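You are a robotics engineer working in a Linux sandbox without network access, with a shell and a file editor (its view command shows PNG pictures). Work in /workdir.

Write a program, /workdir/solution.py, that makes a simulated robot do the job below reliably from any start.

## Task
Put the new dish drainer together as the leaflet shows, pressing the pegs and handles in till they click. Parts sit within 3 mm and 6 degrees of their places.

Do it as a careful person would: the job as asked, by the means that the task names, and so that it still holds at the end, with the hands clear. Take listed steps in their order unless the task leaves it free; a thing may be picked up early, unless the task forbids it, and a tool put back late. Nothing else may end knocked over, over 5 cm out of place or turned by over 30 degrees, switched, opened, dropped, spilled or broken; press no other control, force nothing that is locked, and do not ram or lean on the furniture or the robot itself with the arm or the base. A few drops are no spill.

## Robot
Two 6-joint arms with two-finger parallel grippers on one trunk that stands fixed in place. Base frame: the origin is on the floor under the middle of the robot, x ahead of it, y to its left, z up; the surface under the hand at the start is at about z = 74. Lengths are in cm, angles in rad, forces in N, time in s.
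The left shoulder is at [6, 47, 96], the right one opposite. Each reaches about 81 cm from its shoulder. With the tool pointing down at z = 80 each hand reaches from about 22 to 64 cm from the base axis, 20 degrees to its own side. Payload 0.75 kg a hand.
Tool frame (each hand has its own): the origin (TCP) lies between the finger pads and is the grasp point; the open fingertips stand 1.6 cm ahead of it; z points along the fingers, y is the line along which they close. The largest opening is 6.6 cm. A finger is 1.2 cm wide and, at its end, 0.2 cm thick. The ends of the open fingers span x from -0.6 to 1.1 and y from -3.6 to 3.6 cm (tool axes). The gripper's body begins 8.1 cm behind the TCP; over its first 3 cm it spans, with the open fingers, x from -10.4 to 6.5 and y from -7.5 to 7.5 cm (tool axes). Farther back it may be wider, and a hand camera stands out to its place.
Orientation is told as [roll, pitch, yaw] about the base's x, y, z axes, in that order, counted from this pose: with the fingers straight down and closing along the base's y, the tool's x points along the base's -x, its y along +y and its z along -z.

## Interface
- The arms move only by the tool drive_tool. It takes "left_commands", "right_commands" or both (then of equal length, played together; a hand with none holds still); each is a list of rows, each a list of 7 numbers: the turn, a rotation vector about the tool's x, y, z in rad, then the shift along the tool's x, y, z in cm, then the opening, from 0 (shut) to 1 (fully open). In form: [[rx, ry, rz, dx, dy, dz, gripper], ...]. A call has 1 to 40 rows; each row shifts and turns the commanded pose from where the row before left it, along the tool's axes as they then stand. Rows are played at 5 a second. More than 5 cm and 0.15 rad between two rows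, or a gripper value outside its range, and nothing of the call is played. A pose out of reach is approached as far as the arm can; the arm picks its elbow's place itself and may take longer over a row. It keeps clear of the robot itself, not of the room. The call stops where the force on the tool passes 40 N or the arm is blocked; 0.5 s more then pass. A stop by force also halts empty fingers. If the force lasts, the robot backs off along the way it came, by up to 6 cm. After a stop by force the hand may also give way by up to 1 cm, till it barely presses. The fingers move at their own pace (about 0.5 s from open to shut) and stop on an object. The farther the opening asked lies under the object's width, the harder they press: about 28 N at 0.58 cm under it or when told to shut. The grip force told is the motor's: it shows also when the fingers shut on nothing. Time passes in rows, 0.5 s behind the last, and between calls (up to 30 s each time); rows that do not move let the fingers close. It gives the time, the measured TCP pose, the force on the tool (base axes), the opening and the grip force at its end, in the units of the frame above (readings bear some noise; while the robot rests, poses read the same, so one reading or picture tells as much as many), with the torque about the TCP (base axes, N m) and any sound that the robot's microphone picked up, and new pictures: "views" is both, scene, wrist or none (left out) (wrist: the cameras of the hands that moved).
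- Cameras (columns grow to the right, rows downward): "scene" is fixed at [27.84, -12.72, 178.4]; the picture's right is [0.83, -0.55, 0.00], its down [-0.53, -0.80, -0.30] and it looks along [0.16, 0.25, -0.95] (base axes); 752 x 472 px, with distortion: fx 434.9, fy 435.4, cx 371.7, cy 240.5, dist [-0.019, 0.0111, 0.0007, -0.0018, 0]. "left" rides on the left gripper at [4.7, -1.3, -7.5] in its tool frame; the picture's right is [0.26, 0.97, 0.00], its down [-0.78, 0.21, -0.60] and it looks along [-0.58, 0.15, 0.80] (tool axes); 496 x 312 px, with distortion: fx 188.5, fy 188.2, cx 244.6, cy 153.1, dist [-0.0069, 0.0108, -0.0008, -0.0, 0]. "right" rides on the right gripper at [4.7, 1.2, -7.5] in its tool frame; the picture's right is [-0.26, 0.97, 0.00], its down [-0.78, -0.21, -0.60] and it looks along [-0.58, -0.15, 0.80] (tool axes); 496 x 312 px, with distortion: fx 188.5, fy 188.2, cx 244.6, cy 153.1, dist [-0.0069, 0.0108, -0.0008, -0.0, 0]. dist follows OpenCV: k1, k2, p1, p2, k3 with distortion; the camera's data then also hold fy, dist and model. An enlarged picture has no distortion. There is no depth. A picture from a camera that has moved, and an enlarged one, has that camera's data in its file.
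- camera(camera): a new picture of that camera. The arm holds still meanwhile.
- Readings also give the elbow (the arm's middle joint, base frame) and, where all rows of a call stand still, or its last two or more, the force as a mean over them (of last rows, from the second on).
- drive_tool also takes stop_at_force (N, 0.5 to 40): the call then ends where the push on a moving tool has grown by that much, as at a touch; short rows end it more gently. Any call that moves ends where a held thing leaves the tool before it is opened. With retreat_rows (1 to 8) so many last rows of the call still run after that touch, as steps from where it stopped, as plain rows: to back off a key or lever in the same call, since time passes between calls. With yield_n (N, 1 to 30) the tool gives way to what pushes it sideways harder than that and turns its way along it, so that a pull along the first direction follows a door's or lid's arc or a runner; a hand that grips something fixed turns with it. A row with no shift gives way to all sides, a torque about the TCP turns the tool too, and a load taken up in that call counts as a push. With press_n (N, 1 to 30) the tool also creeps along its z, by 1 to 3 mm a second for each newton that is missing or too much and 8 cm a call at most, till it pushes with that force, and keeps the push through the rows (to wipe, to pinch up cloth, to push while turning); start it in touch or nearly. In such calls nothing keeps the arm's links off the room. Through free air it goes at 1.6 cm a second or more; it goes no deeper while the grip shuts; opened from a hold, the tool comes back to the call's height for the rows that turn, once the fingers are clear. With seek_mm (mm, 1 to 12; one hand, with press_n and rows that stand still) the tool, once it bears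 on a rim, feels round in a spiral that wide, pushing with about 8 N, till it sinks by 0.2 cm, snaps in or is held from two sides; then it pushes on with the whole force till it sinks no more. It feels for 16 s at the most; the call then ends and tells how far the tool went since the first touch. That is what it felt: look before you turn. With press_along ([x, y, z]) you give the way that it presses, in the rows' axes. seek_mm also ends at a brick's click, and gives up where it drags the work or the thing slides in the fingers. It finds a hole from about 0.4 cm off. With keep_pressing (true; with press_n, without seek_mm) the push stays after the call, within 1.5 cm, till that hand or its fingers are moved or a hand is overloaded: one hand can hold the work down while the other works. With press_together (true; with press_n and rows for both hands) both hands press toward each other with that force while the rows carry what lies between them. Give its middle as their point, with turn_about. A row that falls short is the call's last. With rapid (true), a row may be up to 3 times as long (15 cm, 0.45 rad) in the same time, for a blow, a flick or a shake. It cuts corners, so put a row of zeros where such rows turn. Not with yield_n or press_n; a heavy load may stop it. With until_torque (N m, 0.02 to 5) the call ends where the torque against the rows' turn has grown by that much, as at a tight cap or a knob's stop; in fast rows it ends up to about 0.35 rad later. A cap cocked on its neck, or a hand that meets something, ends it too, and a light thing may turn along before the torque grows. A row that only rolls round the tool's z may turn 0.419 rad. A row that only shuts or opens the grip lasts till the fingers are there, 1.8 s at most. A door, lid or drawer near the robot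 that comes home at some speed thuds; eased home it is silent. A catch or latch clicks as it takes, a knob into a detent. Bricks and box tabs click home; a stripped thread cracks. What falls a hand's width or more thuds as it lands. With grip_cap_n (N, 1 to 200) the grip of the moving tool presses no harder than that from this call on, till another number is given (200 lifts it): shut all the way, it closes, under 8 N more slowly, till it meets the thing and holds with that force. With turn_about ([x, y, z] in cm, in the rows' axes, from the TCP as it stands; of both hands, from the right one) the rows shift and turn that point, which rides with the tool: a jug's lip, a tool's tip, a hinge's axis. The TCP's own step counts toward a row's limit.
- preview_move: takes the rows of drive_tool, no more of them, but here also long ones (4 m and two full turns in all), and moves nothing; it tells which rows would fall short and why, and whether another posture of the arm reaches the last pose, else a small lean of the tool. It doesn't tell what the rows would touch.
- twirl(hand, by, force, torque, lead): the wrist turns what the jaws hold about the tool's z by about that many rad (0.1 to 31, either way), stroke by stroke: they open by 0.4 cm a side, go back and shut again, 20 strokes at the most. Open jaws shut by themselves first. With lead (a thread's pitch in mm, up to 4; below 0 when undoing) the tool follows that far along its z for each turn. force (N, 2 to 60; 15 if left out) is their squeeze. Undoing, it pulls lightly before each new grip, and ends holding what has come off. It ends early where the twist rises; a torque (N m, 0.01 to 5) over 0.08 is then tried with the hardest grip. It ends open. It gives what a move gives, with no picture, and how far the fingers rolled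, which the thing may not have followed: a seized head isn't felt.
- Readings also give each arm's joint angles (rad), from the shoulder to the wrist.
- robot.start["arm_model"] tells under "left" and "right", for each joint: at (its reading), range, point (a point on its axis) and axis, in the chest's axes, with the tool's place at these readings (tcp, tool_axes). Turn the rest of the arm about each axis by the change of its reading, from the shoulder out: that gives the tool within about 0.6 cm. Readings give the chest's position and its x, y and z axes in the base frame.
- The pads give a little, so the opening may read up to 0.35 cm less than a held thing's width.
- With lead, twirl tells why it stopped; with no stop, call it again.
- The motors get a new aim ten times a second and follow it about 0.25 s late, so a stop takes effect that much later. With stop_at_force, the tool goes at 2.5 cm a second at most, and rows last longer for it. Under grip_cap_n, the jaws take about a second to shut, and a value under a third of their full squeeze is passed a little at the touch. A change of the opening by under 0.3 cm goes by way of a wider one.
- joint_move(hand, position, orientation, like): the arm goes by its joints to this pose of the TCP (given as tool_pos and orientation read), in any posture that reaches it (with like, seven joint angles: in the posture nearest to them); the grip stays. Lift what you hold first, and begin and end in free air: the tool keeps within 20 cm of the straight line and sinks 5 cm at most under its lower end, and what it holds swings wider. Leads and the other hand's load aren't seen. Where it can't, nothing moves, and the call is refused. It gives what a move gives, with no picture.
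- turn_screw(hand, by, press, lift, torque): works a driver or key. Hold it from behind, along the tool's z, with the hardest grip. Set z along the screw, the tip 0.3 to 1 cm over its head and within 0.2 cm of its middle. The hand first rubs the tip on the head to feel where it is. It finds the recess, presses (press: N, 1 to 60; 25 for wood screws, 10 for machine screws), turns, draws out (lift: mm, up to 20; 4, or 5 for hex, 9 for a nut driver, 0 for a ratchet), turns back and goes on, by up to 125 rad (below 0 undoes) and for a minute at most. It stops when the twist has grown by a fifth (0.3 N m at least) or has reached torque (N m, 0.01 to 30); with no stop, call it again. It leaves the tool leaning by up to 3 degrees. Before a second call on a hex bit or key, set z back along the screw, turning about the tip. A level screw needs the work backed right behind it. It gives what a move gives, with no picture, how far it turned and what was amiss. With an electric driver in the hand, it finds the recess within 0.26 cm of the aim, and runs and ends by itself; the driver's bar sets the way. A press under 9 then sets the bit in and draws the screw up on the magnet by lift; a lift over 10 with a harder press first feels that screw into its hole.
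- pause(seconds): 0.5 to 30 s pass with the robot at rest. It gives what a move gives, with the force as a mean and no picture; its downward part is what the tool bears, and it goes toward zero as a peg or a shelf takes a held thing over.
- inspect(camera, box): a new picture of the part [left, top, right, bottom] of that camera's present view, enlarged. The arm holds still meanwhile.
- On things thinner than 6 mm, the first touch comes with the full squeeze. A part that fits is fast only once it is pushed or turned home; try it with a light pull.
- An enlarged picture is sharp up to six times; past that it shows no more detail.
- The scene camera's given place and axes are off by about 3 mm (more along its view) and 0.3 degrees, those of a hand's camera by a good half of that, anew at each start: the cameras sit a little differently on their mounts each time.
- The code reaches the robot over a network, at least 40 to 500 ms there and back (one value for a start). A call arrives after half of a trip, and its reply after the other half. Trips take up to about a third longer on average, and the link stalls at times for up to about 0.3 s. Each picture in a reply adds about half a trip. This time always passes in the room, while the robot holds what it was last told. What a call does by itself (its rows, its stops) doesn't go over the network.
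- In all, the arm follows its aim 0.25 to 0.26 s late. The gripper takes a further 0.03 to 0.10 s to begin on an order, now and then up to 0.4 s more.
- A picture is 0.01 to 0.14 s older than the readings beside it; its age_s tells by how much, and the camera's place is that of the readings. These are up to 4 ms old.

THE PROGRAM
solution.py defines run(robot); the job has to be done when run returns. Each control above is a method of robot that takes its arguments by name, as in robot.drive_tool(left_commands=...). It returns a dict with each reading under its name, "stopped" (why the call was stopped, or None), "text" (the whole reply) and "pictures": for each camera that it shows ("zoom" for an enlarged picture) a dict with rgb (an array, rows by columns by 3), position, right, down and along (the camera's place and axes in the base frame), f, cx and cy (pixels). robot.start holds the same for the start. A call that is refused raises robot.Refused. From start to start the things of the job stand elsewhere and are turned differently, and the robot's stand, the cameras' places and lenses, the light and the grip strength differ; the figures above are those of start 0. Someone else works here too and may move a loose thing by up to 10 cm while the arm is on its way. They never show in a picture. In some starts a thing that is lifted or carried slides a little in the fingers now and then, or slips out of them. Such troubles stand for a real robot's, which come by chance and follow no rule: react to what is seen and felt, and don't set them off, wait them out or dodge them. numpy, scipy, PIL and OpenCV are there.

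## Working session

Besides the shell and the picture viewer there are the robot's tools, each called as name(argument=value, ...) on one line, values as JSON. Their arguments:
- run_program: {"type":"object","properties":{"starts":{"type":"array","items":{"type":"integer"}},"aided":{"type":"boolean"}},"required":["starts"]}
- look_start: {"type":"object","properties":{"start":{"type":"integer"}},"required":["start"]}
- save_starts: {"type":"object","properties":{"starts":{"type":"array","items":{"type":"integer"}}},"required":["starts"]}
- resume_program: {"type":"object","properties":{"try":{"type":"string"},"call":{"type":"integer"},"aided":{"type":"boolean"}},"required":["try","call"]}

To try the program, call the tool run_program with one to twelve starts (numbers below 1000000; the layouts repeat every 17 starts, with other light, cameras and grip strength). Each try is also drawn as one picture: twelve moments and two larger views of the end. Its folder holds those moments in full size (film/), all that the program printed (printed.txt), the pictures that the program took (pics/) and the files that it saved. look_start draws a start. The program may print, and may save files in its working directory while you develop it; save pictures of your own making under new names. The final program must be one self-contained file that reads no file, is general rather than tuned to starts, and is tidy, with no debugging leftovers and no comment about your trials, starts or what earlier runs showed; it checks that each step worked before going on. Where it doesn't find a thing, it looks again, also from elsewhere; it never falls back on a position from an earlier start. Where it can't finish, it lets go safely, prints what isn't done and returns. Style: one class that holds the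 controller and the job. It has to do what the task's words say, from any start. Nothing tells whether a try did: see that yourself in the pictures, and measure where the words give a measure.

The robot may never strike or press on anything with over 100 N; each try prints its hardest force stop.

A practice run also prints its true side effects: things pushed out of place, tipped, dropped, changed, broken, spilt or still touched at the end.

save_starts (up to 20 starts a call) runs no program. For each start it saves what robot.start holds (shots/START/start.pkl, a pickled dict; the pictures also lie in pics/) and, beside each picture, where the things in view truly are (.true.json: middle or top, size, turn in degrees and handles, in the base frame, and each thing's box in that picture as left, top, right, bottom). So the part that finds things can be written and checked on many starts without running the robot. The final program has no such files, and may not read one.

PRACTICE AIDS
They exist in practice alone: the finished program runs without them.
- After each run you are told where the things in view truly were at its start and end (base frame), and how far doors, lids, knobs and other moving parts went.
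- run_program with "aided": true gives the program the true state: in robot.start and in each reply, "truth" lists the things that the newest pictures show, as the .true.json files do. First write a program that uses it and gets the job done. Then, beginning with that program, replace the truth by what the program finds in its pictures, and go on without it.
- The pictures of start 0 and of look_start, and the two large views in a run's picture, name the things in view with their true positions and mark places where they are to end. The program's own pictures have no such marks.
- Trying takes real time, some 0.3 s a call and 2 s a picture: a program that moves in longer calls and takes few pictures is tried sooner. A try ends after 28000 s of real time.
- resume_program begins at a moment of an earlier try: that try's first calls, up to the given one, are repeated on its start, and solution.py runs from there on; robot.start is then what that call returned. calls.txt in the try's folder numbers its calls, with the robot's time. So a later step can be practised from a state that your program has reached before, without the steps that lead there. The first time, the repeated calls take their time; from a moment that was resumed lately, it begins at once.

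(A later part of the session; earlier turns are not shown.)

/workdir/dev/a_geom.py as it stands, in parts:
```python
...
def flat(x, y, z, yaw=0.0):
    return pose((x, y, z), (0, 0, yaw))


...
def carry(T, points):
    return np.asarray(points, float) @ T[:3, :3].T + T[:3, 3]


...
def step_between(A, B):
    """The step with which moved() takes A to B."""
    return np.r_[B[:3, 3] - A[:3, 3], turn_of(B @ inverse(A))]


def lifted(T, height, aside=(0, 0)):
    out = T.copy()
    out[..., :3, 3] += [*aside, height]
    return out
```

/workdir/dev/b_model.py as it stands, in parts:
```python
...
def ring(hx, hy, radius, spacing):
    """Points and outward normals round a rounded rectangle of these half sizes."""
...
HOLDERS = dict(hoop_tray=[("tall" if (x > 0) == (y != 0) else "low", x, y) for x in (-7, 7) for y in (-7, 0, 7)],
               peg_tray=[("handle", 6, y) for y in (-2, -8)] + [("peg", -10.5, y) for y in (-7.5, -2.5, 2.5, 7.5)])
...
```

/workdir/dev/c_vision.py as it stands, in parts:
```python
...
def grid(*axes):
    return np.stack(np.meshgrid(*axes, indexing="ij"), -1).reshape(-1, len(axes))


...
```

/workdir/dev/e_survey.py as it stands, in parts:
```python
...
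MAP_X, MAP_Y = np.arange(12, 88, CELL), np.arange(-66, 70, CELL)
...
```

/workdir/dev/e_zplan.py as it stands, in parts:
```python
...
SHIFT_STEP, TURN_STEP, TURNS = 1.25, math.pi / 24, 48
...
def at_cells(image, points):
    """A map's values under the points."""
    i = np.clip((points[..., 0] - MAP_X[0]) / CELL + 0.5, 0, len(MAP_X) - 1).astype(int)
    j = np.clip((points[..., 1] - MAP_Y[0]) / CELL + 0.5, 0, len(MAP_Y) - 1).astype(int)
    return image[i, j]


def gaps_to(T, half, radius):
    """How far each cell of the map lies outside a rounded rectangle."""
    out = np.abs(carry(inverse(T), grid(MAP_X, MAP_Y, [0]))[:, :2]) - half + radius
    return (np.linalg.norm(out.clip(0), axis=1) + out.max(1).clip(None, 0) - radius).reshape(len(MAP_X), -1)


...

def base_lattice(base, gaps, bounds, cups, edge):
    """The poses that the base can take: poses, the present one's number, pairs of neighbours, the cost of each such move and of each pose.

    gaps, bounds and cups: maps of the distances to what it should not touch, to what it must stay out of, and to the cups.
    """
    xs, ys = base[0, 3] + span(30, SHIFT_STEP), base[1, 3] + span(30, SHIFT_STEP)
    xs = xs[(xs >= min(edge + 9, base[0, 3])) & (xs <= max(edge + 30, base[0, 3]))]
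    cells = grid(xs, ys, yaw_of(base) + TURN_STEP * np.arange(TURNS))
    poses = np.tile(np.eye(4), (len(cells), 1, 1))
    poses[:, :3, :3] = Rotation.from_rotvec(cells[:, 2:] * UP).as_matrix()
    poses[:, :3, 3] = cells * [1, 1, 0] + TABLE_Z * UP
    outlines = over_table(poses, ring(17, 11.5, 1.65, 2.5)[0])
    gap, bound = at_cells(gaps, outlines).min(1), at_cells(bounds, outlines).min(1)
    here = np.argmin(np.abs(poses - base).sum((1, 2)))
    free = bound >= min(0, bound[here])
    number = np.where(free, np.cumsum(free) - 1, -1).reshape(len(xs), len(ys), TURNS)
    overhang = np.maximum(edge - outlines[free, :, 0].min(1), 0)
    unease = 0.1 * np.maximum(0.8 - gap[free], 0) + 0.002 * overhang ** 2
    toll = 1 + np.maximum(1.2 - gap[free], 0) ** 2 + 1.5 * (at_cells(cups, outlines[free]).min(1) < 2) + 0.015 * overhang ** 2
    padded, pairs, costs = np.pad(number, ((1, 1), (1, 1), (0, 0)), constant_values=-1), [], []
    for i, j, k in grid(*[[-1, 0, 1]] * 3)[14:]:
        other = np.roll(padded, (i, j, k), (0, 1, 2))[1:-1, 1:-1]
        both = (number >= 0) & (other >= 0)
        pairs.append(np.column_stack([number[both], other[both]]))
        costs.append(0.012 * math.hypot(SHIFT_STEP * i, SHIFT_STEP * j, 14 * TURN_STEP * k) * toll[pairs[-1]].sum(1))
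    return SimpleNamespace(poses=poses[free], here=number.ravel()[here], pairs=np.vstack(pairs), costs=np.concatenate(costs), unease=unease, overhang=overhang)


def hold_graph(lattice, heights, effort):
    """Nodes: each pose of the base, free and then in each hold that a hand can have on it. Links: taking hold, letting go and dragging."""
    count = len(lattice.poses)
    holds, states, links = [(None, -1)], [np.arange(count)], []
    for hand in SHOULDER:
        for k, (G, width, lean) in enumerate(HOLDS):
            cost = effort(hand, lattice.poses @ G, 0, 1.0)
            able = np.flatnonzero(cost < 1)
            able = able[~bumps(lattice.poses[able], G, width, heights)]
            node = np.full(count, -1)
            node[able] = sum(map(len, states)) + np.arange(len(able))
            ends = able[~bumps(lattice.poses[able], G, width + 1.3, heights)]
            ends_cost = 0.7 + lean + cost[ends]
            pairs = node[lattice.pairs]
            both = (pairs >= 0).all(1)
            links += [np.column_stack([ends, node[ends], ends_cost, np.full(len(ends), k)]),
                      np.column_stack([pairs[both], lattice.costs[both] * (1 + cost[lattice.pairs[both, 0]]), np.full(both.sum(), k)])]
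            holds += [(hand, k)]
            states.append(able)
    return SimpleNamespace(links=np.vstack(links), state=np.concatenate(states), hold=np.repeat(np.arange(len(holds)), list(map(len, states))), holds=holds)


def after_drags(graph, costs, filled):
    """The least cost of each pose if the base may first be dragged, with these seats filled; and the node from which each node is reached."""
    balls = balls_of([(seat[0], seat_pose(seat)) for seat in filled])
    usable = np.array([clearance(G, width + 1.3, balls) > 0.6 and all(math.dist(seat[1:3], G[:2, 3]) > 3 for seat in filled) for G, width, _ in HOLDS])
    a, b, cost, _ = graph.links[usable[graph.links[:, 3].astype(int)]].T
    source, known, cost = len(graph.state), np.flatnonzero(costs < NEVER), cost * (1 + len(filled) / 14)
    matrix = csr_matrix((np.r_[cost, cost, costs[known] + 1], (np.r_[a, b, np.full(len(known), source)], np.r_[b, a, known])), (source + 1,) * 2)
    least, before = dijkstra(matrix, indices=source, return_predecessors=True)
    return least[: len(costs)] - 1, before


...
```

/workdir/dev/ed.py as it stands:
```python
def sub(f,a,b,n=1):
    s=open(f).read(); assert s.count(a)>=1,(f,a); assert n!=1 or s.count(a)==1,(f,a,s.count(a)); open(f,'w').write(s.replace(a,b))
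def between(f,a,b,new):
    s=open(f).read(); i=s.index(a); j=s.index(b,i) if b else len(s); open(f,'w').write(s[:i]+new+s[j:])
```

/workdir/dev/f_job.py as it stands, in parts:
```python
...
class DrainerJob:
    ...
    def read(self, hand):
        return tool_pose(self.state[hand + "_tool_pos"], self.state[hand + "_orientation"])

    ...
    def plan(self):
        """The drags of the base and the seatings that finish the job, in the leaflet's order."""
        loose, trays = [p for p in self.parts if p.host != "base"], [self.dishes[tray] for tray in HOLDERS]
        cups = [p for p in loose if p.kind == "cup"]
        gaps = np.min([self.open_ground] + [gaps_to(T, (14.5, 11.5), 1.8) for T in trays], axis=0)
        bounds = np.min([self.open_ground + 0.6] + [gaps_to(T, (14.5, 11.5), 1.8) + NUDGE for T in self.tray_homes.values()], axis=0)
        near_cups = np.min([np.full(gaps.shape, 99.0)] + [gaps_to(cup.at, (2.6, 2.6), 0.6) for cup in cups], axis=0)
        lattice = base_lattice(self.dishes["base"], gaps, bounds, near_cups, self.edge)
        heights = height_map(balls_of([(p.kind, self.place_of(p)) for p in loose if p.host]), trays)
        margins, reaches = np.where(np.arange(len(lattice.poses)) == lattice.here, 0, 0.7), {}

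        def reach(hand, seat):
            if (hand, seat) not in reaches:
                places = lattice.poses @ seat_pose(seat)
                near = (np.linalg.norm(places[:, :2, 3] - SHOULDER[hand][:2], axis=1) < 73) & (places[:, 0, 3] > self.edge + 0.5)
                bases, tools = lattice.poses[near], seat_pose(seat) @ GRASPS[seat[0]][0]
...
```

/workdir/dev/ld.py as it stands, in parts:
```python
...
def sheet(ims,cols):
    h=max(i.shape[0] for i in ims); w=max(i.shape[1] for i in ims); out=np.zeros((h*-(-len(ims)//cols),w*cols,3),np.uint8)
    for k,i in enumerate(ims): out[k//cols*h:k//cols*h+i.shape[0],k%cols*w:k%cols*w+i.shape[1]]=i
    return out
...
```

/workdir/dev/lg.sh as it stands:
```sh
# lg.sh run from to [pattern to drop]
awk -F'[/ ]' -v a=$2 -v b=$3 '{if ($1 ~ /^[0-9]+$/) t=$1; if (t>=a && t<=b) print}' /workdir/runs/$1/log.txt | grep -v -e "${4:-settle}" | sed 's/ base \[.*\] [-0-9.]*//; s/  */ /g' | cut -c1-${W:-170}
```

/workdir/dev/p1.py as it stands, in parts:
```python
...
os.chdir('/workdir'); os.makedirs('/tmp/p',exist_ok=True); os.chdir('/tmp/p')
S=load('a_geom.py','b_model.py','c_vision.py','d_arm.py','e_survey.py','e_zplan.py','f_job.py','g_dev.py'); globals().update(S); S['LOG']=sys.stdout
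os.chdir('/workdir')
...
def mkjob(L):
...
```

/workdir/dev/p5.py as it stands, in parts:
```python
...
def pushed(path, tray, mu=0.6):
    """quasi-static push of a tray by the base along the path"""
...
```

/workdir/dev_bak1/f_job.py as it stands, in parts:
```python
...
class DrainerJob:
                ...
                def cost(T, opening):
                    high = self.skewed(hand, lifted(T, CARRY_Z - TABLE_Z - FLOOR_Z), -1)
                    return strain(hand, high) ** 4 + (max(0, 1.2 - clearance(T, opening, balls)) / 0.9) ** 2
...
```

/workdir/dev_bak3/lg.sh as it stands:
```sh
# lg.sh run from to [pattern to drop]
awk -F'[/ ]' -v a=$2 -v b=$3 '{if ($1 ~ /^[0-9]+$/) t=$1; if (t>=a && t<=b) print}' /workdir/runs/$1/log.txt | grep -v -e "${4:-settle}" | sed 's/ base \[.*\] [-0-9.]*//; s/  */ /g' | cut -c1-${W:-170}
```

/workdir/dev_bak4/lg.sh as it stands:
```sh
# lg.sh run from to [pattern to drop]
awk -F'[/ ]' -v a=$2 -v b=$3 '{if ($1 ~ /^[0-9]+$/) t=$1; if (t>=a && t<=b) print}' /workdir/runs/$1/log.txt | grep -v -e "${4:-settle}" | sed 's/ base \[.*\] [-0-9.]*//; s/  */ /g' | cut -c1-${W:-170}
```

```bash
cd /workdir; W=260 sh dev/lg.sh 029_start42 0 83 ; W=260 sh dev/lg.sh 029_start42 610 675; echo; grep -E "survey (base|peg)|dragged|hold|PLAN" runs/028_start50/log.txt | cut -c1-260
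```

```text
0/1 mount left 0.99 [-0.21 -0.09 0.09] 
0/2 mount right 0.82 [ 0.02 0.02 -0.05] 
12/5 survey base 0.62 [48.08 10.04] 156.68 
12/5 survey hoop_tray 0.79 [50.44 41. ] 1.57 
12/5 survey peg_tray 0.66 [ 50.16 -21.67] -0.11 
12/6 survey cup 0.62 [ 52.71 -39.44 74. ] 26.09 
12/7 survey cup 0.51 [ 46.53 -24.54 74.4 ] -5.01 
12/7 view #0
12/7 PLAN 12.78 5746 (left [ 3.35 -8.88] 0 [38.08 8.79] -98.32) tall0 tall1 tall2 low5 low4 low3 cup7 cup6 handle9 (left [-10.55 -8.88] 0 [44.33 5.04] -8.32) handle8 peg13 peg12 peg11 peg10 
35/9 hand base 0.73 [-0.26 -0.30 -0.06 | 2.7 1.1 -3.1] #1
39/11 hand base 0.74 [-0.34 -0.42 -0.13 | 2.8 1.0 -3.6] #2
48/15 hold 5.22 5.25 28.20 
65/17 dragged [-0.13 -0.45 0.00 | -0.0 0.0 1.8] 5.22 
67/18 dragged [0.30 -0.14 0.00 | -0.0 0.0 0.0] 5.22 
82/23 survey base 0.63 [38.05 8.66] -99.78 
82/23 survey hoop_tray 0.79 [50.33 41.46] 0.06 
82/23 survey peg_tray 0.74 [ 57.54 -24.86] -16.10 
82/24 survey cup 0.61 [ 52.7 -39.45 74. ] 27.06 
82/25 survey cup 0.57 [ 53.12 -26.72 74.4 ] -15.83 
82/25 view #3
82/25 PLAN 8.55 7450 tall0 tall1 tall2 low5 low4 low3 cup7 cup6 handle9 (left [-10.55 -8.88] 0 [45.55 3.66] -17.28) handle8 peg13 peg12 peg11 peg10 
82/25 FIT (tall -11.80 4.20 1.57) left 0.00 0.00 
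610/258 eased [-0.20 -0.15 -1.10 | -0.1 0.5 0.2] TRUE d [ 0.14 -0.01] z 0.0 yaw 0 tilt 0 
612/259 eased [-0.19 -0.17 -1.10 | -0.2 0.5 0.1] TRUE d [ 0.14 -0.01] z 0.0 yaw 0 tilt 0 
612/259 RESULT handle 0 
617/262 hand base 0.62 [-0.50 -0.12 0.04 | -2.0 -1.3 -3.0] #66
617/262 CHECK handle 0.81 [-0.00 -0.00 0.01 | 0.2 0.0 -0.2] 0.83 TRUE d [ 0.14 -0.01] z 0.0 yaw 0 tilt 0 #67
630/265 hand base 0.73 [0.23 -0.03 -0.08 | 2.3 1.1 -3.9] #68
634/267 hand base 0.70 [0.19 -0.17 -0.10 | 1.7 1.0 -4.4] #69
642/270 hold 5.24 5.25 28.30 
656/272 dragged [-0.30 -0.28 0.00 | -0.0 0.0 -1.0] 5.24 
658/273 dragged [-0.30 -0.27 0.00 | -0.0 -0.0 -0.9] 5.24 
674/280 survey base 0.65 [45.47 4.14] -16.80 
674/280 survey hoop_tray 0.66 [50.29 41.41] -0.20 
674/280 survey peg_tray 0.63 [ 64.56 -28.08] -36.14 
674/280 view #70
674/280 PLAN 5.35 10672 handle8 peg13 peg12 peg11 peg10 
674/280 FIT (handle -15.20 0 1.57) right 2.16 0.50 

12/5 survey base 0.66 [49.18 10.35] -87.50 
12/5 survey peg_tray 0.70 [ 45.64 -22.06] -0.29 
12/7 PLAN 9.20 5580 (left [ 3.85 -8.88] 0 [35.43  7.85] -87.50) tall0 tall1 tall2 low3 low4 low5 cup7 cup6 handle9 (left [-10.55  -8.88] 0 [40.43  5.35] -12.50) handle8 peg10 peg11 peg12 peg13 
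45/14 hold 5.24 5.25 21.20 
50/15 dragged [-0.35 -0.41 0.00 | -0.0 0.0 -0.4] 5.24  base [35.9, 9.3] -87.0 
52/16 dragged [0.00 -0.15 0.00 | -0.0 0.0 -0.1] 5.24  base [35.5, 9.1] -87.0 
64/21 survey base 0.65 [35.57  8.42] -87.00 
64/21 survey peg_tray 0.69 [ 45.64 -22.05] -0.31 
64/23 PLAN 7.67 5564 tall0 tall1 tall2 low3 low4 low5 cup7 cup6 handle9 (left [-10.55  -8.88] 0 [40.57  4.67] -12.00) handle8 peg10 peg11 peg12 peg13 
566/270 hold 5.24 5.25 20.90 
578/272 dragged [0.15 -0.12 0.00 | -0.0 -0.0 -0.2] 5.01  base [42.4, 2.2] -26.0 
592/278 survey base 0.68 [42.44  1.65] -25.79 
592/278 survey peg_tray 0.67 [ 47.91 -27.94] 3.75 
592/278 PLAN 0.91 9472 handle8 peg13 peg12 peg11 peg10 
```

```bash
cd /workdir/dev; cat > p6.py <<'E'
import sys; a6=sys.argv[1:]; sys.argv=sys.argv[:1]
from p5 import *
S['LOG']=open('/dev/null','w')
for L in [int(x) for x in a6] or range(17):
    job=mkjob(L); print('L',L,end=': '); tot=[]
    job.note=lambda *x,**k: tot.append(x[1])
    try:
        course=job.plan(); s=''
        for t in HOLDERS:
            worst=[]
            for sh in [(0,0),(1,0),(-1,0),(0,1),(0,-1)]:
                T=lifted(job.dishes[t],0,sh); T0=T
                for m in course:
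                    if m.path: T=pushed(m.path,T,1.0)
                d=step_between(T0,T); worst.append(math.hypot(*d[:2]))
            s+=' '+str(np.round(worst,1))
        print('%.1f d%d%s'%(tot[0],sum(bool(m.path) for m in course),s),flush=True)
    except RuntimeError: print('none')
E
(python p6.py 0 1 2 3 4 5 6 7 > o1.txt 2>&1 &) ; python p6.py 8 9 10 11 12 13 14 15 16 > o2.txt 2>&1; sleep 15; cat o1.txt o2.txt
```

```text
L 0: 16.7 d3 [0.  0.  0.  0.  1.3] [0.  0.  0.  0.7 0. ]
L 1: 16.1 d2 [0.  0.  0.7 0.  0.9] [0.  0.  0.  7.6 0. ]
L 2: 15.4 d2 [0.  0.  0.  0.  0.2] [0.  0.  0.  0.5 0. ]
L 3: 9.0 d2 [0.2 0.  0.4 0.  1. ] [0.  0.  0.  0.4 0. ]
L 4: 21.3 d2 [0.4 0.3 0.4 0.  1.2] [ 7.6  7.6  2.7 13.   0.4]
L 5: 15.2 d3 [0. 0. 0. 0. 0.] [0.  0.  0.  0.1 0. ]
L 6: 10.4 d2 [0.  0.  0.  0.  0.4] [0.  0.  0.  0.2 0. ]
L 7: 15.7 d2 [0.2 0.1 0.2 0.  0.7] [ 2.8  2.   3.3 13.4  0. ]
L 8: 12.8 d2 [0.6 0.7 0.6 0.  1.9] [ 0.8  0.   1.1 11.9  0. ]
L 9: 7.5 d1 [0.  0.  0.  0.  0.8] [0.  0.  0.  0.1 0. ]
L 10: 11.4 d2 [0.  0.  0.  0.  0.4] [0.  0.  0.  9.1 0. ]
L 11: 8.7 d2 [0.1 0.1 0.1 0.  1.6] [0.  0.  0.  0.7 0. ]
L 12: 9.8 d1 [0.  0.  0.  0.  0.6] [0. 0. 0. 0. 0.]
L 13: 7.6 d2 [0.  0.  0.  0.  0.2] [0.  0.  0.  0.2 0. ]
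L 14: 12.0 d2 [0. 0. 0. 0. 0.] [0.  0.  0.  1.3 0. ]
L 15: 7.9 d2 [0.  0.  0.  0.  0.3] [0.  0.  0.  0.9 0. ]
L 16: 9.1 d2 [0.  0.  0.  0.  0.6] [0.2 0.2 0.2 1.4 0. ]
```

```bash
cd /workdir/dev; cp -r /workdir/dev /workdir/dev_bak5; cat ed.py; python - <<'E'
from ed import *
sub('f_job.py','''        gaps = np.min([self.open_ground] + [gaps_to(T, (14.5, 11.5), 1.8) for T in trays], axis=0)
''','''        corners = [gaps_to(T @ flat(x, y, 0), (3.3, 3.3), 3.3) for T in trays for x, y in grid([-12.7, 12.7], [-9.7, 9.7])]
        gaps = np.min([self.open_ground, *corners] + [gaps_to(T, (14.5, 11.5), 1.8) for T in trays], axis=0)
''')
sub('e_zplan.py','ring(17, 11.5, 1.65, 2.5)[0])','ring(17, 11.5, 1.65, 1.5)[0])')
E
(python p6.py 0 1 2 3 4 5 6 7 > o1.txt 2>&1 &) ; python p6.py 8 9 10 11 12 13 14 15 16 > o2.txt 2>&1; sleep 15; cat o1.txt o2.txt
```

```text
def sub(f,a,b,n=1):
    s=open(f).read(); assert s.count(a)>=1,(f,a); assert n!=1 or s.count(a)==1,(f,a,s.count(a)); open(f,'w').write(s.replace(a,b))
def between(f,a,b,new):
    s=open(f).read(); i=s.index(a); j=s.index(b,i) if b else len(s); open(f,'w').write(s[:i]+new+s[j:])
L 0: 16.8 d2 [0.  0.  0.  0.  0.4] [0.9 0.8 1.  2.2 0. ]
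L 1: 19.4 d2 [0.  0.  0.2 0.  0.6] [0.  0.  0.  7.7 0. ]
L 2: 15.4 d2 [0.  0.  0.  0.  0.2] [0.  0.  0.  0.8 0. ]
L 3: 9.1 d2 [0.  0.  0.  0.  0.5] [0.  0.  0.  0.4 0. ]
L 4: 23.4 d2 [0.3 0.3 0.4 0.  1. ] [12.1 11.8  8.4 12.6  0.4]
L 5: 15.7 d3 [0. 0. 0. 0. 0.] [0.  0.  0.  0.4 0. ]
L 6: 10.4 d2 [0.  0.  0.  0.  0.4] [0.  0.  0.  0.2 0. ]
L 7: 16.4 d2 [0.2 0.1 0.3 0.  1.6] [1.  1.1 1.  2.5 0. ]
L 8: 13.4 d2 [0.7 0.7 0.7 0.  2.1] [1.  1.  0.9 2.5 0. ]
L 9: 7.5 d1 [0.  0.  0.  0.  0.8] [0.  0.  0.  0.1 0. ]
L 10: 12.2 d2 [0.  0.  0.  0.  0.7] [0.  0.  0.  1.1 0. ]
L 11: 8.8 d2 [0.1 0.1 0.1 0.  1.6] [0.  0.  0.  0.7 0. ]
L 12: 9.9 d1 [0. 0. 0. 0. 0.] [0.  0.  0.  0.6 0. ]
L 13: 7.7 d2 [0.  0.  0.  0.  0.2] [0.  0.  0.  0.2 0. ]
L 14: 12.2 d2 [0.  0.  0.  0.  0.6] [0.  0.  0.  1.3 0. ]
L 15: 8.2 d2 [0.  0.  0.  0.  0.3] [0.  0.  0.  0.9 0. ]
L 16: 9.4 d2 [0.  0.  0.  0.  0.7] [0.2 0.2 0.2 1.8 0. ]
```

```bash
cd /workdir/dev; cat > p7.py <<'E'
import sys; a7=sys.argv[1:]; sys.argv=sys.argv[:1]
from p5 import *
ims=[]
for L in [int(x) for x in a7]:
    job=mkjob(L); course=job.plan(); k=6
    for m in course:
      if m.path:
        im=cv2.resize(np.where(job.open_ground<0,90,240).astype(np.uint8)[::-1,::-1],None,fx=3,fy=3,interpolation=0); im=cv2.cvtColor(im,cv2.COLOR_GRAY2BGR)
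        def P(p): return np.rint(np.stack([(MAP_Y[-1]-p[...,1])*k,(MAP_X[-1]-p[...,0])*k],-1)).astype(np.int32)
        def box(T,h,c):
            r=ring(*h,1.7,3)[0]; cv2.polylines(im,[P(carry(T,r))],True,c,1,cv2.LINE_AA)
        cv2.polylines(im,[P(np.array([[job.edge,-66],[job.edge,70]]))],False,(0,0,0))
        for t in HOLDERS: box(job.dishes[t],(14.5,11.5),(0,150,200))
        for i,T in enumerate(m.path):
            f=i/(len(m.path)-1); box(T,(17,11.5),(255*(1-f),160*f,0)); cv2.circle(im,tuple(P((T@m.hold[0])[:3,3])),2,(0,0,255),-1)
        ims.append(im[50:,40:700])
cv2.imwrite('/workdir/a.png',sheet(ims,2))
E
python p7.py 4 1 | cut -c1-300
```

```text
0/0 PLAN 23.41 4760 (left [-3.35 -8.88] 0 [42.85 14.3 ] -93.00) tall0 tall1 tall2 low5 low4 low3 cup6 cup7 handle9 (left [-10.55  -8.88] 0 [47.85  9.3 ] -18.00) handle8 peg13 peg12 peg11 peg10 
0/0 PLAN 19.41 5856 (left [ 3.35 -8.88] 0 [41.85  1.05] -99.50) tall2 tall1 tall0 low5 low4 low3 cup7 cup6 handle9 (left [-10.55  -8.88] 0 [46.85 -0.2 ] -32.00) handle8 peg10 peg11 peg12 peg13 
```

View /workdir/a.png

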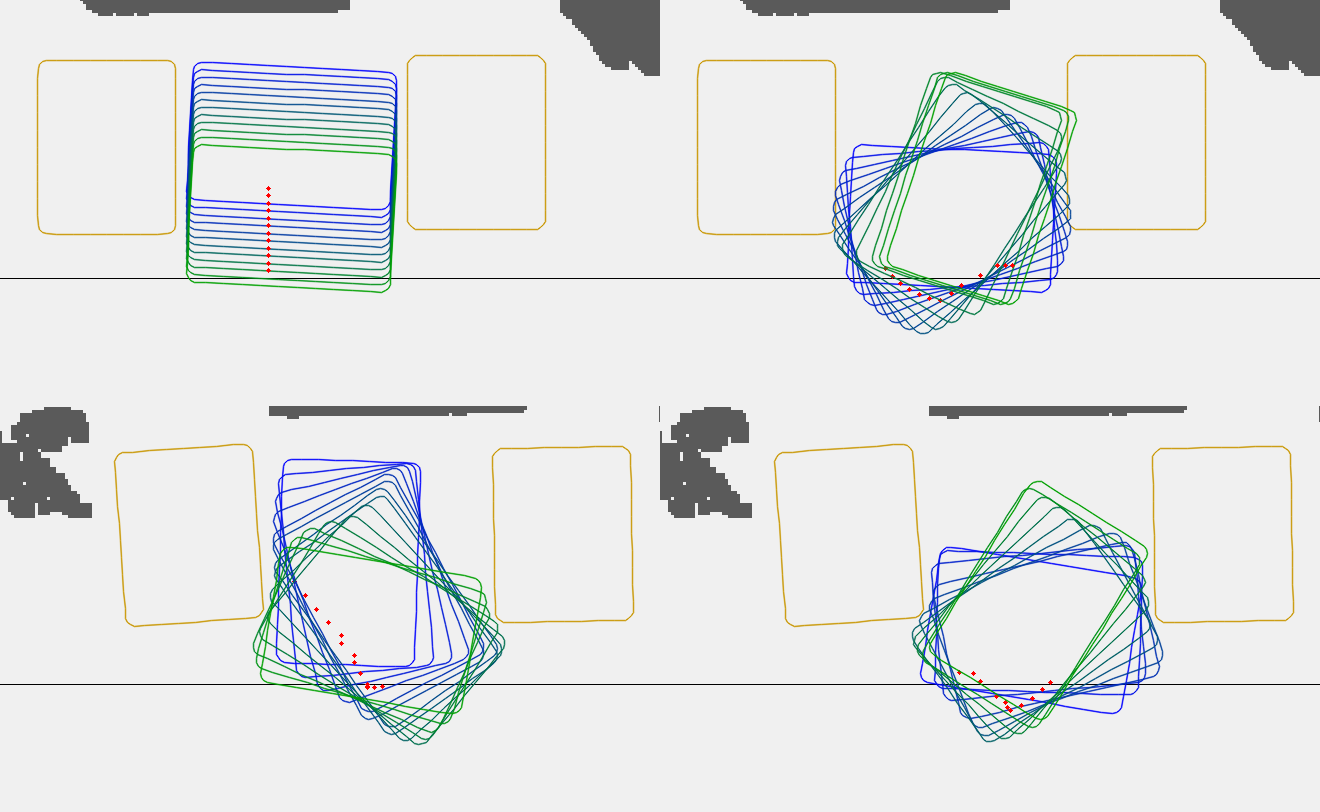

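```bash
cd /workdir/dev; python - <<'E'
from ed import *
sub('f_job.py','''        corners = [gaps_to(T @ flat(x, y, 0), (3.3, 3.3), 3.3) for T in trays for x, y in grid([-12.7, 12.7], [-9.7, 9.7])]
        gaps = np.min([self.open_ground, *corners] + [gaps_to(T, (14.5, 11.5), 1.8) for T in trays], axis=0)
''','''        gaps = np.min([self.open_ground] + [gaps_to(T, (14.5, 11.5), 1.8) for T in trays], axis=0)
''')
sub('f_job.py','base_lattice(self.dishes["base"], gaps, bounds, near_cups, self.edge)','base_lattice(self.dishes["base"], trays, gaps, bounds, near_cups, self.edge)')
sub('e_zplan.py','def base_lattice(base, gaps, bounds, cups, edge):','def base_lattice(base, trays, gaps, bounds, cups, edge):')
sub('e_zplan.py','''    gaps, bounds and cups: maps of the distances to what it should not touch, to what it must stay out of, and to the cups.
''','''    gaps, bounds and cups: maps of the distances to what it should not touch, to what it must stay out of, and to the cups.
    It costs most to brush a tray on a way toward that tray's middle, for the base would take it along.
''')
between('e_zplan.py','    padded, pairs, costs =','    return SimpleNamespace(poses=poses[free]','''    padded, pairs, costs = np.pad(number, ((1, 1), (1, 1), (0, 0)), constant_values=-1), [], []
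    for i, j, k in np.delete(grid(*[[-1, 0, 1]] * 3), 13, axis=0):
        other = np.roll(padded, (i, j, k), (0, 1, 2))[1:-1, 1:-1]
        both = (number >= 0) & (other >= 0)
        pairs.append(np.column_stack([number[both], other[both]]))
        costs.append(0.012 * math.hypot(SHIFT_STEP * i, SHIFT_STEP * j, 14 * TURN_STEP * k) * toll[pairs[-1]].sum(1))
    pairs, costs, outlines = np.vstack(pairs), np.concatenate(costs), outlines[free]
    for T in trays:
        near, far = at_cells(gaps_to(T, (14.5, 11.5), 1.8), outlines), np.linalg.norm(outlines - T[:2, 3], axis=2)
        point = near.argmin(1)[pairs[:, 1]]
        costs += 0.6 * np.maximum(1.2 - near[pairs[:, 1], point], 0) * np.maximum(far[pairs[:, 0], point] - far[pairs[:, 1], point], 0)
''')
sub('e_zplan.py','pairs=np.vstack(pairs), costs=np.concatenate(costs), unease','pairs=pairs, costs=costs, unease')
sub('e_zplan.py','''            links += [np.column_stack([ends, node[ends], ends_cost, np.full(len(ends), k)]),
                      np.column_stack([pairs[both], lattice.costs[both] * (1 + cost[lattice.pairs[both, 0]]), np.full(both.sum(), k)])]
''','''            links += [np.column_stack([a, b, ends_cost, np.full(len(ends), k)]) for a, b in ((ends, node[ends]), (node[ends], ends))]
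            links.append(np.column_stack([pairs[both], lattice.costs[both] * (1 + cost[lattice.pairs[both, 0]]), np.full(both.sum(), k)]))
''')
sub('e_zplan.py','(np.r_[cost, cost, costs[known] + 1], (np.r_[a, b, np.full(len(known), source)], np.r_[b, a, known]))','(np.r_[cost, costs[known] + 1], (np.r_[a, np.full(len(known), source)], np.r_[b, known]))')
E
(python p6.py 0 1 2 3 4 5 6 7 > o1.txt 2>&1 &) ; time python p6.py 8 9 10 11 12 13 14 15 16 > o2.txt 2>&1; sleep 15; cat o1.txt o2.txt
```

```text
L 0: 17.5 d3 [0. 0. 0. 0. 0.] [0.  0.  0.  0.5 0. ]
L 1: 16.7 d2 [0.2 0.1 0.3 0.  0.7] [0.  0.  0.  7.5 0. ]
L 2: 15.7 d2 [0.  0.  0.  0.  0.2] [0.  0.  0.  0.4 0. ]
L 3: 9.5 d2 [0.  0.  0.  0.  0.6] [0. 0. 0. 0. 0.]
L 4: 26.3 d3 [1.1 1.  1.2 0.5 1.9] [0.  0.  0.  0.5 0. ]
L 5: 15.4 d3 [0. 0. 0. 0. 0.] [0.  0.  0.  0.3 0. ]
L 6: 11.1 d2 [0.  0.  0.1 0.  0.8] [0.  0.  0.  0.2 0. ]
L 7: 17.8 d2 [1.  0.9 1.1 0.4 1.7] [0. 0. 0. 0. 0.]
L 8: 15.0 d2 [1.1 1.  1.2 0.5 1.7] [0. 0. 0. 0. 0.]
L 9: 8.4 d1 [0.  0.  0.  0.  0.5] [0.  0.  0.  0.1 0. ]
L 10: 11.5 d2 [0.  0.  0.  0.  0.3] [0. 0. 0. 0. 0.]
L 11: 9.6 d2 [0.7 0.6 0.7 0.2 1.2] [0. 0. 0. 0. 0.]
L 12: 10.1 d2 [0. 0. 0. 0. 0.] [0.  0.  0.  0.2 0. ]
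L 13: 7.9 d2 [0. 0. 0. 0. 0.] [0. 0. 0. 0. 0.]
L 14: 12.5 d2 [0.  0.  0.  0.  0.6] [0.  0.  0.  0.5 0. ]
L 15: 8.5 d1 [0.  0.  0.  0.  0.1] [0.  0.  0.  0.8 0. ]
L 16: 12.2 d2 [0.8 0.7 0.9 0.  1.7] [0.  0.  0.  0.3 0. ]
real	1m49.542s
user	1m38.354s
sys	0m7.517s
```

```bash
cd /workdir/dev; sed -i 's/costs += 0.6 \* np.maximum(1.2 - near/costs += 0.7 * np.maximum(1.4 - near/' e_zplan.py; (python p6.py 1 4 0 > o1.txt 2>&1 &) ; python p6.py 7 8 16 > o2.txt 2>&1; sleep 8; cat o1.txt o2.txt; python p7.py 1 | cut -c1-300
```

```text
L 1: 17.1 d2 [0.4 0.1 0.7 0.  1.1] [0. 0. 0. 0. 0.]
L 4: 28.1 d3 [1.4 1.2 1.5 0.8 2.1] [0.  0.  0.  0.5 0. ]
L 0: 17.6 d3 [0. 0. 0. 0. 0.] [0.  0.  0.  0.7 0. ]
L 7: 18.4 d2 [1.  0.9 1.2 0.4 1.8] [0. 0. 0. 0. 0.]
L 8: 15.4 d2 [1.1 1.  1.2 0.5 1.8] [0. 0. 0. 0. 0.]
L 16: 13.3 d2 [0.7 0.6 0.8 0.  1.6] [0.  0.  0.  0.3 0. ]
0/0 PLAN 17.05 5856 (left [ 3.35 -8.88] 0 [41.85  1.05] -99.50) tall2 tall1 tall0 low5 low4 low3 cup7 cup6 handle9 (left [-10.55  -8.88] 0 [48.1   1.05] -32.00) handle8 peg10 peg11 peg12 peg13 
```

```bash
cd /workdir; W=150 sh dev/lg.sh 029_start52 195 220; echo; python - <<'E'
import re,glob
# first attempt of every insertion of an arch that needed more than one attempt
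for f in sorted(glob.glob('/workdir/runs/02[89]*/log.txt')):
    L=open(f).read().split('\n'); idx=[i for i,l in enumerate(L) if ' FIT ' in l]+[len(L)]
    for a,b in zip(idx,idx[1:]):
        seg=L[a:b]; n=sum(' over ' in l for l in seg)
        if n>1 and 'start52' not in f:
            print(f.split('/')[3],L[a][:70],'overs',n)
            k=[i for i,l in enumerate(seg) if ' over ' in l]
            held=[l for l in seg[:k[0]] if ' held ' in l][-1:]
            out=held+[seg[k[0]]]+[l for l in seg[k[0]+1:k[1]] if ' touch ' in l or ' down ' in l][:3]
            for l in out: print('    ',re.sub(r' base \[.*','',re.sub(' +',' ',l))[:135])
E
```

```text
199/81 grip 0.63 33.10 
205/84 held 0.72 [-0.01 0.18 -0.06 | -0.8 0.0 0.9] 0.79 [0.38 0.17 -0.43 | -1.3 1.5 0.4] 
205/84 hand base 0.77 [-0.00 0.41 0.22 | -0.4 -0.0 -1.4] #20
210/86 held 0.69 [-0.04 0.18 -0.08 | -0.8 -0.0 1.1] 0.81 [0.35 0.16 -0.49 | -1.3 1.4 0.6] 
210/86 hand base 0.75 [-0.07 0.34 0.20 | -0.1 -0.1 -0.9] #21
219/90 over 0 [-0.14 0.11 1.63 | 0.0 0.2 0.3] TRUE d [0.44 0.12] z 1.4 yaw -1 tilt 1 

028_start37 609/257 FIT (handle 15.20 0 1.57) right 1.06 0.20  overs 3
     641/273 held 0.79 [-0.04 -0.02 0.00 | 0.3 -0.6 0.4] 0.80 [-0.05 -0.02 -0.06 | 0.3 -1.1 0.4] 
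     641/273 over 0 [-0.07 0.07 1.80 | -1.0 0.3 -0.4] TRUE d [0.2 0.11] z 1.8 yaw 1 tilt 2
     644/274 down [0.45 -0.01 1.21 | 0.1 -0.8 0.1] TRUE d [ 0.72 -0. ] z 1.2 yaw 1 tilt 0
     647/275 touch [0. 0.] [0.12 0.03 1.11 | -0.0 -0.1 -0.0] TRUE d [0.5 0.03] z 1.1 yaw 1 tilt 1
028_start50 208/95 FIT (low -3.10 4.20 1.57) left 0.44 0.12  overs 2
     232/107 held 0.76 [0.01 -0.01 0.05 | 0.3 -0.0 -0.6] 0.77 [-0.26 -0.02 0.16 | 0.6 -3.3 -0.4] 
     241/111 over 0 [0.10 -0.05 1.98 | 0.2 -0.1 0.1] TRUE d [ 0.06 -0.22] z 2.1 yaw 0 tilt 1
     243/112 down [0.03 -0.18 1.09 | -0.3 -0.2 0.1] TRUE d [-0.05 -0.31] z 1.2 yaw 0 tilt 1
     245/113 touch [0. 0.] [0.02 -0.11 1.05 | -0.2 -0.1 -0.2] TRUE d [-0.05 -0.31] z 1.2 yaw 0 tilt 2
     247/114 touch [0. 0.22] [-0.01 0.18 1.00 | -0.3 0.1 -0.1] TRUE d [-0.04 -0.11] z 1.2 yaw 0 tilt 4
028_start50 592/278 FIT (handle -15.20 0 1.57) right 0.40 0.36  overs 2
     642/295 held 0.79 [-0.08 -0.04 0.04 | 0.1 -0.6 -0.5] 0.79 [-0.09 -0.04 0.06 | 0.0 -0.9 -0.5] 
     642/295 over 0 [0.05 0.11 1.79 | 0.3 -0.5 -0.0] TRUE d [0.02 0.05] z 1.9 yaw 0 tilt 1
     645/296 down [0.08 0.05 0.99 | -0.2 -0.1 0.2] TRUE d [0.02 0.05] z 1.1 yaw 0 tilt 2
     647/297 touch [0. 0.] [-0.06 0.12 0.85 | 0.1 0.1 -0.0] TRUE d [-0.12 0.1 ] z 1.0 yaw 0 tilt 2
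     648/298 touch [0. 0.] [-0.06 0.11 0.82 | 0.2 0.1 -0.0] TRUE d [-0.12 0.1 ] z 0.9 yaw 0 tilt 2
029_start38 328/160 FIT (low -3.10 4.20 1.57) left 0.69 0.23  overs 4
     351/172 held 0.79 [-0.02 0.13 0.05 | -1.2 0.0 -0.1] 0.88 [-0.40 0.13 0.39 | -0.6 -2.5 0.1] 
     354/173 over 0 [0.08 0.09 1.74 | 0.0 0.0 -0.0] TRUE d [-0.17 -0.05] z 2.1 yaw 1 tilt 3
     356/174 down [0.23 -0.06 0.98 | -0.1 -0.4 -0.0] TRUE d [-0.03 -0.23] z 1.4 yaw 1 tilt 2
     358/175 touch [0. 0.] [-0.28 0.15 0.59 | 0.1 0.6 0.2] TRUE d [-0.58 -0.02] z 1.0 yaw 1 tilt 3
029_start38 565/283 FIT (handle 15.20 0 1.57) right 1.48 0.36  overs 7
     595/298 held 0.84 [-0.05 0.07 0.03 | -0.5 -0.8 0.3] 0.85 [-0.06 0.07 0.05 | -0.5 -1.3 0.3] 
     595/298 over 0 [-0.00 0.01 1.86 | -1.7 -0.7 -0.3] TRUE d [-0.36 -0.2 ] z 2.2 yaw -1 tilt 2
     598/299 down [-0.08 0.11 0.87 | -0.0 -0.0 0.2] TRUE d [-0.37 -0.1 ] z 1.2 yaw -1 tilt 4
     599/300 touch [0. 0.] [-0.03 -0.03 0.77 | -0.2 0.1 -0.1] TRUE d [-0.36 -0.2 ] z 1.1 yaw -1 tilt 6
     601/301 touch [0. 0.] [-0.06 -0.08 0.72 | -0.2 0.4 0.0] TRUE d [-0.45 -0.31] z 1.0 yaw -1 tilt 6
029_start41 179/70 FIT (tall -8.90 4.20 1.57) left 0.02 0.00  overs 2
     203/83 held 0.81 [-0.07 0.21 -0.04 | -1.2 -0.2 -0.2] 0.86 [0.23 0.21 -0.15 | -1.4 1.8 -0.5] 
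     208/85 over 0 [0.06 -0.10 1.85 | -0.2 -0.2 -0.2] TRUE d [ 0.07 -0.21] z 2.0 yaw -1 tilt 2
     210/86 down [0.16 0.01 0.96 | 0.1 -0.3 0.2] TRUE d [ 0.17 -0.2 ] z 1.1 yaw -1 tilt 2
     211/87 touch [0. 0.] [0.08 0.02 0.89 | 0.1 -0.2 0.1] TRUE d [ 0.16 -0.1 ] z 1.0 yaw -1 tilt 2
     213/88 touch [0. 0.22] [-0.00 0.13 0.85 | 0.1 -0.1 0.1] TRUE d [ 0.06 -0.12] z 1.0 yaw -1 tilt 3
029_start41 256/112 FIT (tall -6.00 4.20 1.57) left 0.05 0.00  overs 3
     284/126 held 0.80 [0.06 0.12 -0.00 | -0.7 0.1 -0.3] 0.86 [0.38 0.13 -0.14 | -0.9 1.9 -0.7] 
     291/129 over 0 [0.01 -0.01 1.69 | 0.1 -0.0 -0.1] TRUE d [ 0.23 -0.22] z 1.8 yaw -1 tilt 2
     293/130 down [0.15 0.04 1.00 | -0.1 -0.1 -0.1] TRUE d [ 0.33 -0.21] z 1.1 yaw -1 tilt 2
     295/131 touch [0. 0.] [-0.01 0.13 0.91 | 0.3 -0.1 -0.0] TRUE d [ 0.22 -0.12] z 1.0 yaw -1 tilt 3
     296/132 touch [0. 0.22] [-0.03 0.14 0.88 | 0.3 -0.1 -0.1] TRUE d [ 0.22 -0.12] z 1.0 yaw -1 tilt 3
029_start41 621/299 FIT (handle 15.20 0 1.57) right 1.12 0.20  overs 7
     651/314 held 0.59 [0.00 -0.06 -0.06 | -0.1 -0.2 0.7] 0.66 [0.25 -0.07 -0.36 | 0.8 0.4 0.5] 
     654/315 over 0 [0.00 0.04 1.86 | 0.2 -0.3 0.4] TRUE d [0.14 0.1 ] z 1.8 yaw 0 tilt 1
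     656/316 down [0.07 0.40 1.23 | 0.7 -0.0 -0.0] TRUE d [0.22 0.32] z 1.2 yaw 0 tilt 2
     658/317 touch [0. 0.] [-0.30 -0.09 0.96 | -0.3 0.5 -0.2] TRUE d [ 0.05 -0.01] z 0.9 yaw 0 tilt 4
     660/318 touch [0. 0.] [-0.63 -0.09 0.58 | -0.3 0.5 0.1] TRUE d [-0.05 -0.02] z 0.6 yaw 0 tilt 8
029_start41 985/456 FIT (handle 15.20 0 1.57) right 1.15 0.20  overs 2
     1025/472 held 0.79 [-0.05 -0.17 0.05 | 1.6 -0.6 -0.4] 0.80 [-0.06 -0.18 0.06 | 1.6 -0.9 -0.4] 
     1028/473 over 0 [0.11 0.05 1.67 | -0.0 0.1 -0.3] TRUE d [-0.28 0.54] z 4.5 yaw 0 tilt 7
     1030/474 down [0.03 0.11 1.10 | 0.1 -0.2 -0.1] TRUE d [-0.39 0.64] z 3.9 yaw 0 tilt 7
     1032/475 touch [0. 0.] [-0.30 -0.12 0.89 | -0.4 0.4 -0.2] TRUE d [-0.67 0.42] z 3.8 yaw 0 tilt 7
     1034/476 touch [0. 0.] [-0.27 -0.12 0.61 | -0.4 0.4 0.0] TRUE d [-0.67 0.42] z 3.4 yaw 1 tilt 7
029_start43 545/270 FIT (handle 15.20 0 1.57) right 1.32 0.36  overs 2
     576/286 held 0.69 [0.05 -0.21 0.09 | 2.2 -0.1 -0.1] 0.82 [0.08 -0.21 0.39 | 1.9 0.4 -0.5] 
     576/286 over 0 [-0.08 0.05 1.24 | 1.1 0.8 -0.2] TRUE d [0.46 0.36] z 1.3 yaw 1 tilt 2
     579/287 down [0.23 -0.08 1.21 | -0.3 -0.3 0.1] TRUE d [0.34 0.32] z 1.3 yaw 0 tilt 1
     581/288 touch [0. 0.] [-0.01 -0.01 1.13 | -0.1 0.0 0.2] TRUE d [0.15 0.43] z 1.2 yaw 0 tilt 0
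029_start44 355/171 FIT (low -3.10 4.20 1.57) left 0.73 0.23  overs 2
     379/183 held 0.75 [-0.02 0.04 -0.01 | -0.1 -0.2 -0.1] 0.75 [-0.23 0.04 0.14 | 0.2 -2.2 -0.1] 
     388/187 over 0 [-0.07 0.19 2.00 | 0.1 0.0 0.2] TRUE d [-0.24 0.03] z 1.5 yaw 0 tilt 4
     390/188 down [0.30 -0.18 1.34 | -0.4 -0.3 -0.1] TRUE d [-0.05 -0.07] z 0.8 yaw 0 tilt 5
     392/189 touch [0. 0.] [-0.13 0.15 1.18 | 0.0 0.3 -0.2] TRUE d [-0.54 0.04] z 0.8 yaw 0 tilt 8
     394/190 touch [0. 0.] [-0.09 0.08 1.17 | -0.1 0.2 -0.3] TRUE d [-0.54 0.04] z 0.8 yaw 0 tilt 7
029_start44 527/260 FIT (handle 15.20 0 1.57) right 1.10 0.20  overs 14
     553/274 held 0.80 [-0.01 -0.04 -0.04 | 0.2 -0.5 0.3] 0.80 [-0.02 -0.04 -0.10 | 0.3 -1.0 0.2] 
     553/274 over 0 [0.10 0.05 1.86 | 0.3 -0.3 -0.1] TRUE d [0.14 0.1 ] z 1.9 yaw 0 tilt 1
     556/275 down [-0.08 0.03 0.87 | -0.1 -0.1 0.0] TRUE d [0.04 0.1 ] z 1.0 yaw 0 tilt 1
     558/276 touch [0. 0.] [-0.23 -0.14 0.35 | -0.4 0.6 -0.2] TRUE d [-0.07 -0.1 ] z 0.5 yaw 0 tilt 0
029_start46 656/244 FIT (handle -15.20 0 1.57) right 0.82 0.36  overs 2
     693/261 held 0.81 [-0.06 0.01 0.02 | -0.2 -0.3 -0.1] 0.81 [-0.07 0.00 0.02 | -0.2 -0.6 -0.2] 
     693/261 over 0 [0.09 -0.06 1.94 | 0.1 0.0 -0.4] TRUE d [-0.05 -0.16] z 2.0 yaw 0 tilt 1
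     696/262 down [0.05 0.09 1.06 | 0.2 -0.2 -0.2] TRUE d [-0.03 -0.02] z 1.2 yaw 0 tilt 1
     698/263 touch [0. 0.] [-0.16 0.07 0.89 | -0.1 0.2 0.1] TRUE d [-0.25 -0.05] z 1.0 yaw 0 tilt 2
     700/264 touch [0. 0.] [-0.04 0.08 0.81 | 0.0 0.2 0.0] TRUE d [-0.17 0. ] z 0.9 yaw 0 tilt 2
029_start48 341/164 FIT (low -3.10 4.20 1.57) left 0.69 0.23  overs 3
     364/176 held 0.67 [-0.07 0.09 0.05 | -0.7 -0.2 0.0] 0.75 [-0.44 0.22 0.36 | -1.4 -3.0 0.7] 
     369/178 over 0 [0.07 0.03 1.70 | 0.0 0.1 -0.0] TRUE d [-0.15 -0.08] z 2.0 yaw 1 tilt 3
     371/179 down [-0.04 -0.03 0.99 | 0.1 -0.1 -0.1] TRUE d [-0.25 -0.09] z 1.3 yaw 1 tilt 3
     373/180 touch [0. 0.] [-0.23 0.14 0.62 | 0.2 0.6 0.2] TRUE d [-0.46 0. ] z 1.0 yaw 1 tilt 3
029_start51 384/181 FIT (low -3.10 4.20 1.57) left 0.69 0.23  overs 9
     409/193 held 0.64 [-0.01 0.03 0.02 | -1.1 0.0 0.9] 0.83 [0.65 0.09 0.21 | -1.4 3.2 0.4] 
     412/194 over 0 [-0.08 -0.09 1.78 | -0.0 0.3 -0.1] TRUE d [ 0.42 -0.05] z 1.6 yaw -1 tilt 0
     414/195 down [0.37 0.16 1.11 | 0.2 -0.7 0.1] TRUE d [0.9 0.08] z 1.0 yaw 0 tilt 4
     416/196 touch [0. 0.] [-0.06 0.04 0.88 | 0.2 0.0 -0.0] TRUE d [ 0.64 -0.03] z 0.8 yaw 0 tilt 6
     418/197 touch [0. 0.] [-0.09 0.05 0.72 | -0.0 0.0 -0.2] TRUE d [0.68 0.06] z 0.8 yaw 0 tilt 7
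029_start56 184/73 FIT (tall -6.00 4.20 1.57) left 0.61 0.38  overs 7
     211/85 held 0.63 [0.06 0.04 -0.02 | -0.8 0.3 0.5] 0.86 [0.85 0.08 0.10 | -0.9 3.7 -0.2] 
     218/88 over 0 [-0.11 -0.03 1.71 | 0.1 0.3 0.1] TRUE d [0.29 0.04] z 1.6 yaw -1 tilt 2
     220/89 down [0.07 -0.08 1.16 | -0.0 -0.2 -0.1] TRUE d [ 0.47 -0.1 ] z 1.1 yaw -1 tilt 3
     222/90 touch [0. 0.] [-0.30 -0.10 1.01 | -0.2 0.6 -0.3] TRUE d [ 0.37 -0.08] z 1.0 yaw -1 tilt 4
     224/91 touch [0. 0.] [-0.33 -0.08 0.81 | -0.2 0.4 -0.2] TRUE d [0.39 0.02] z 0.8 yaw 0 tilt 6
```

```bash
cd /workdir; grep -B1 -A1 "351/172\|328/160" runs/029_start38/log.txt | grep -o "#[0-9]*"; grep "409/193\|211/85 hand" runs/029_start5[16]/log.txt | grep -o ".*#[0-9]*" | cut -c1-140; python - <<'E'
import cv2,re,numpy as np
ims=[]
for run,t in (('029_start52','210/86'),('029_start38','351/172'),('029_start51','409/193'),('029_start56','211/85')):
    l=[x for x in open(f'/workdir/runs/{run}/log.txt') if x.startswith(t+' hand')][0]; k=int(re.search(r'#(\d+)',l)[1])
    ims.append(cv2.imread(f'/workdir/runs/{run}/v{k:03d}.jpg')[:, 200:900])
cv2.imwrite('/workdir/a.png',np.vstack([np.hstack(ims[:2]),np.hstack(ims[2:])]))
E
```

```text
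#39
#40
#41
#43
#44
runs/029_start51/log.txt:409/193 hand base 0.59 [-0.13 -0.16 0.15 | -1.2 -0.6 3.1] #46
runs/029_start56/log.txt:211/85 hand base 0.61 [-0.07 0.33 0.39 | -3.6 1.5 4.6] #21
```

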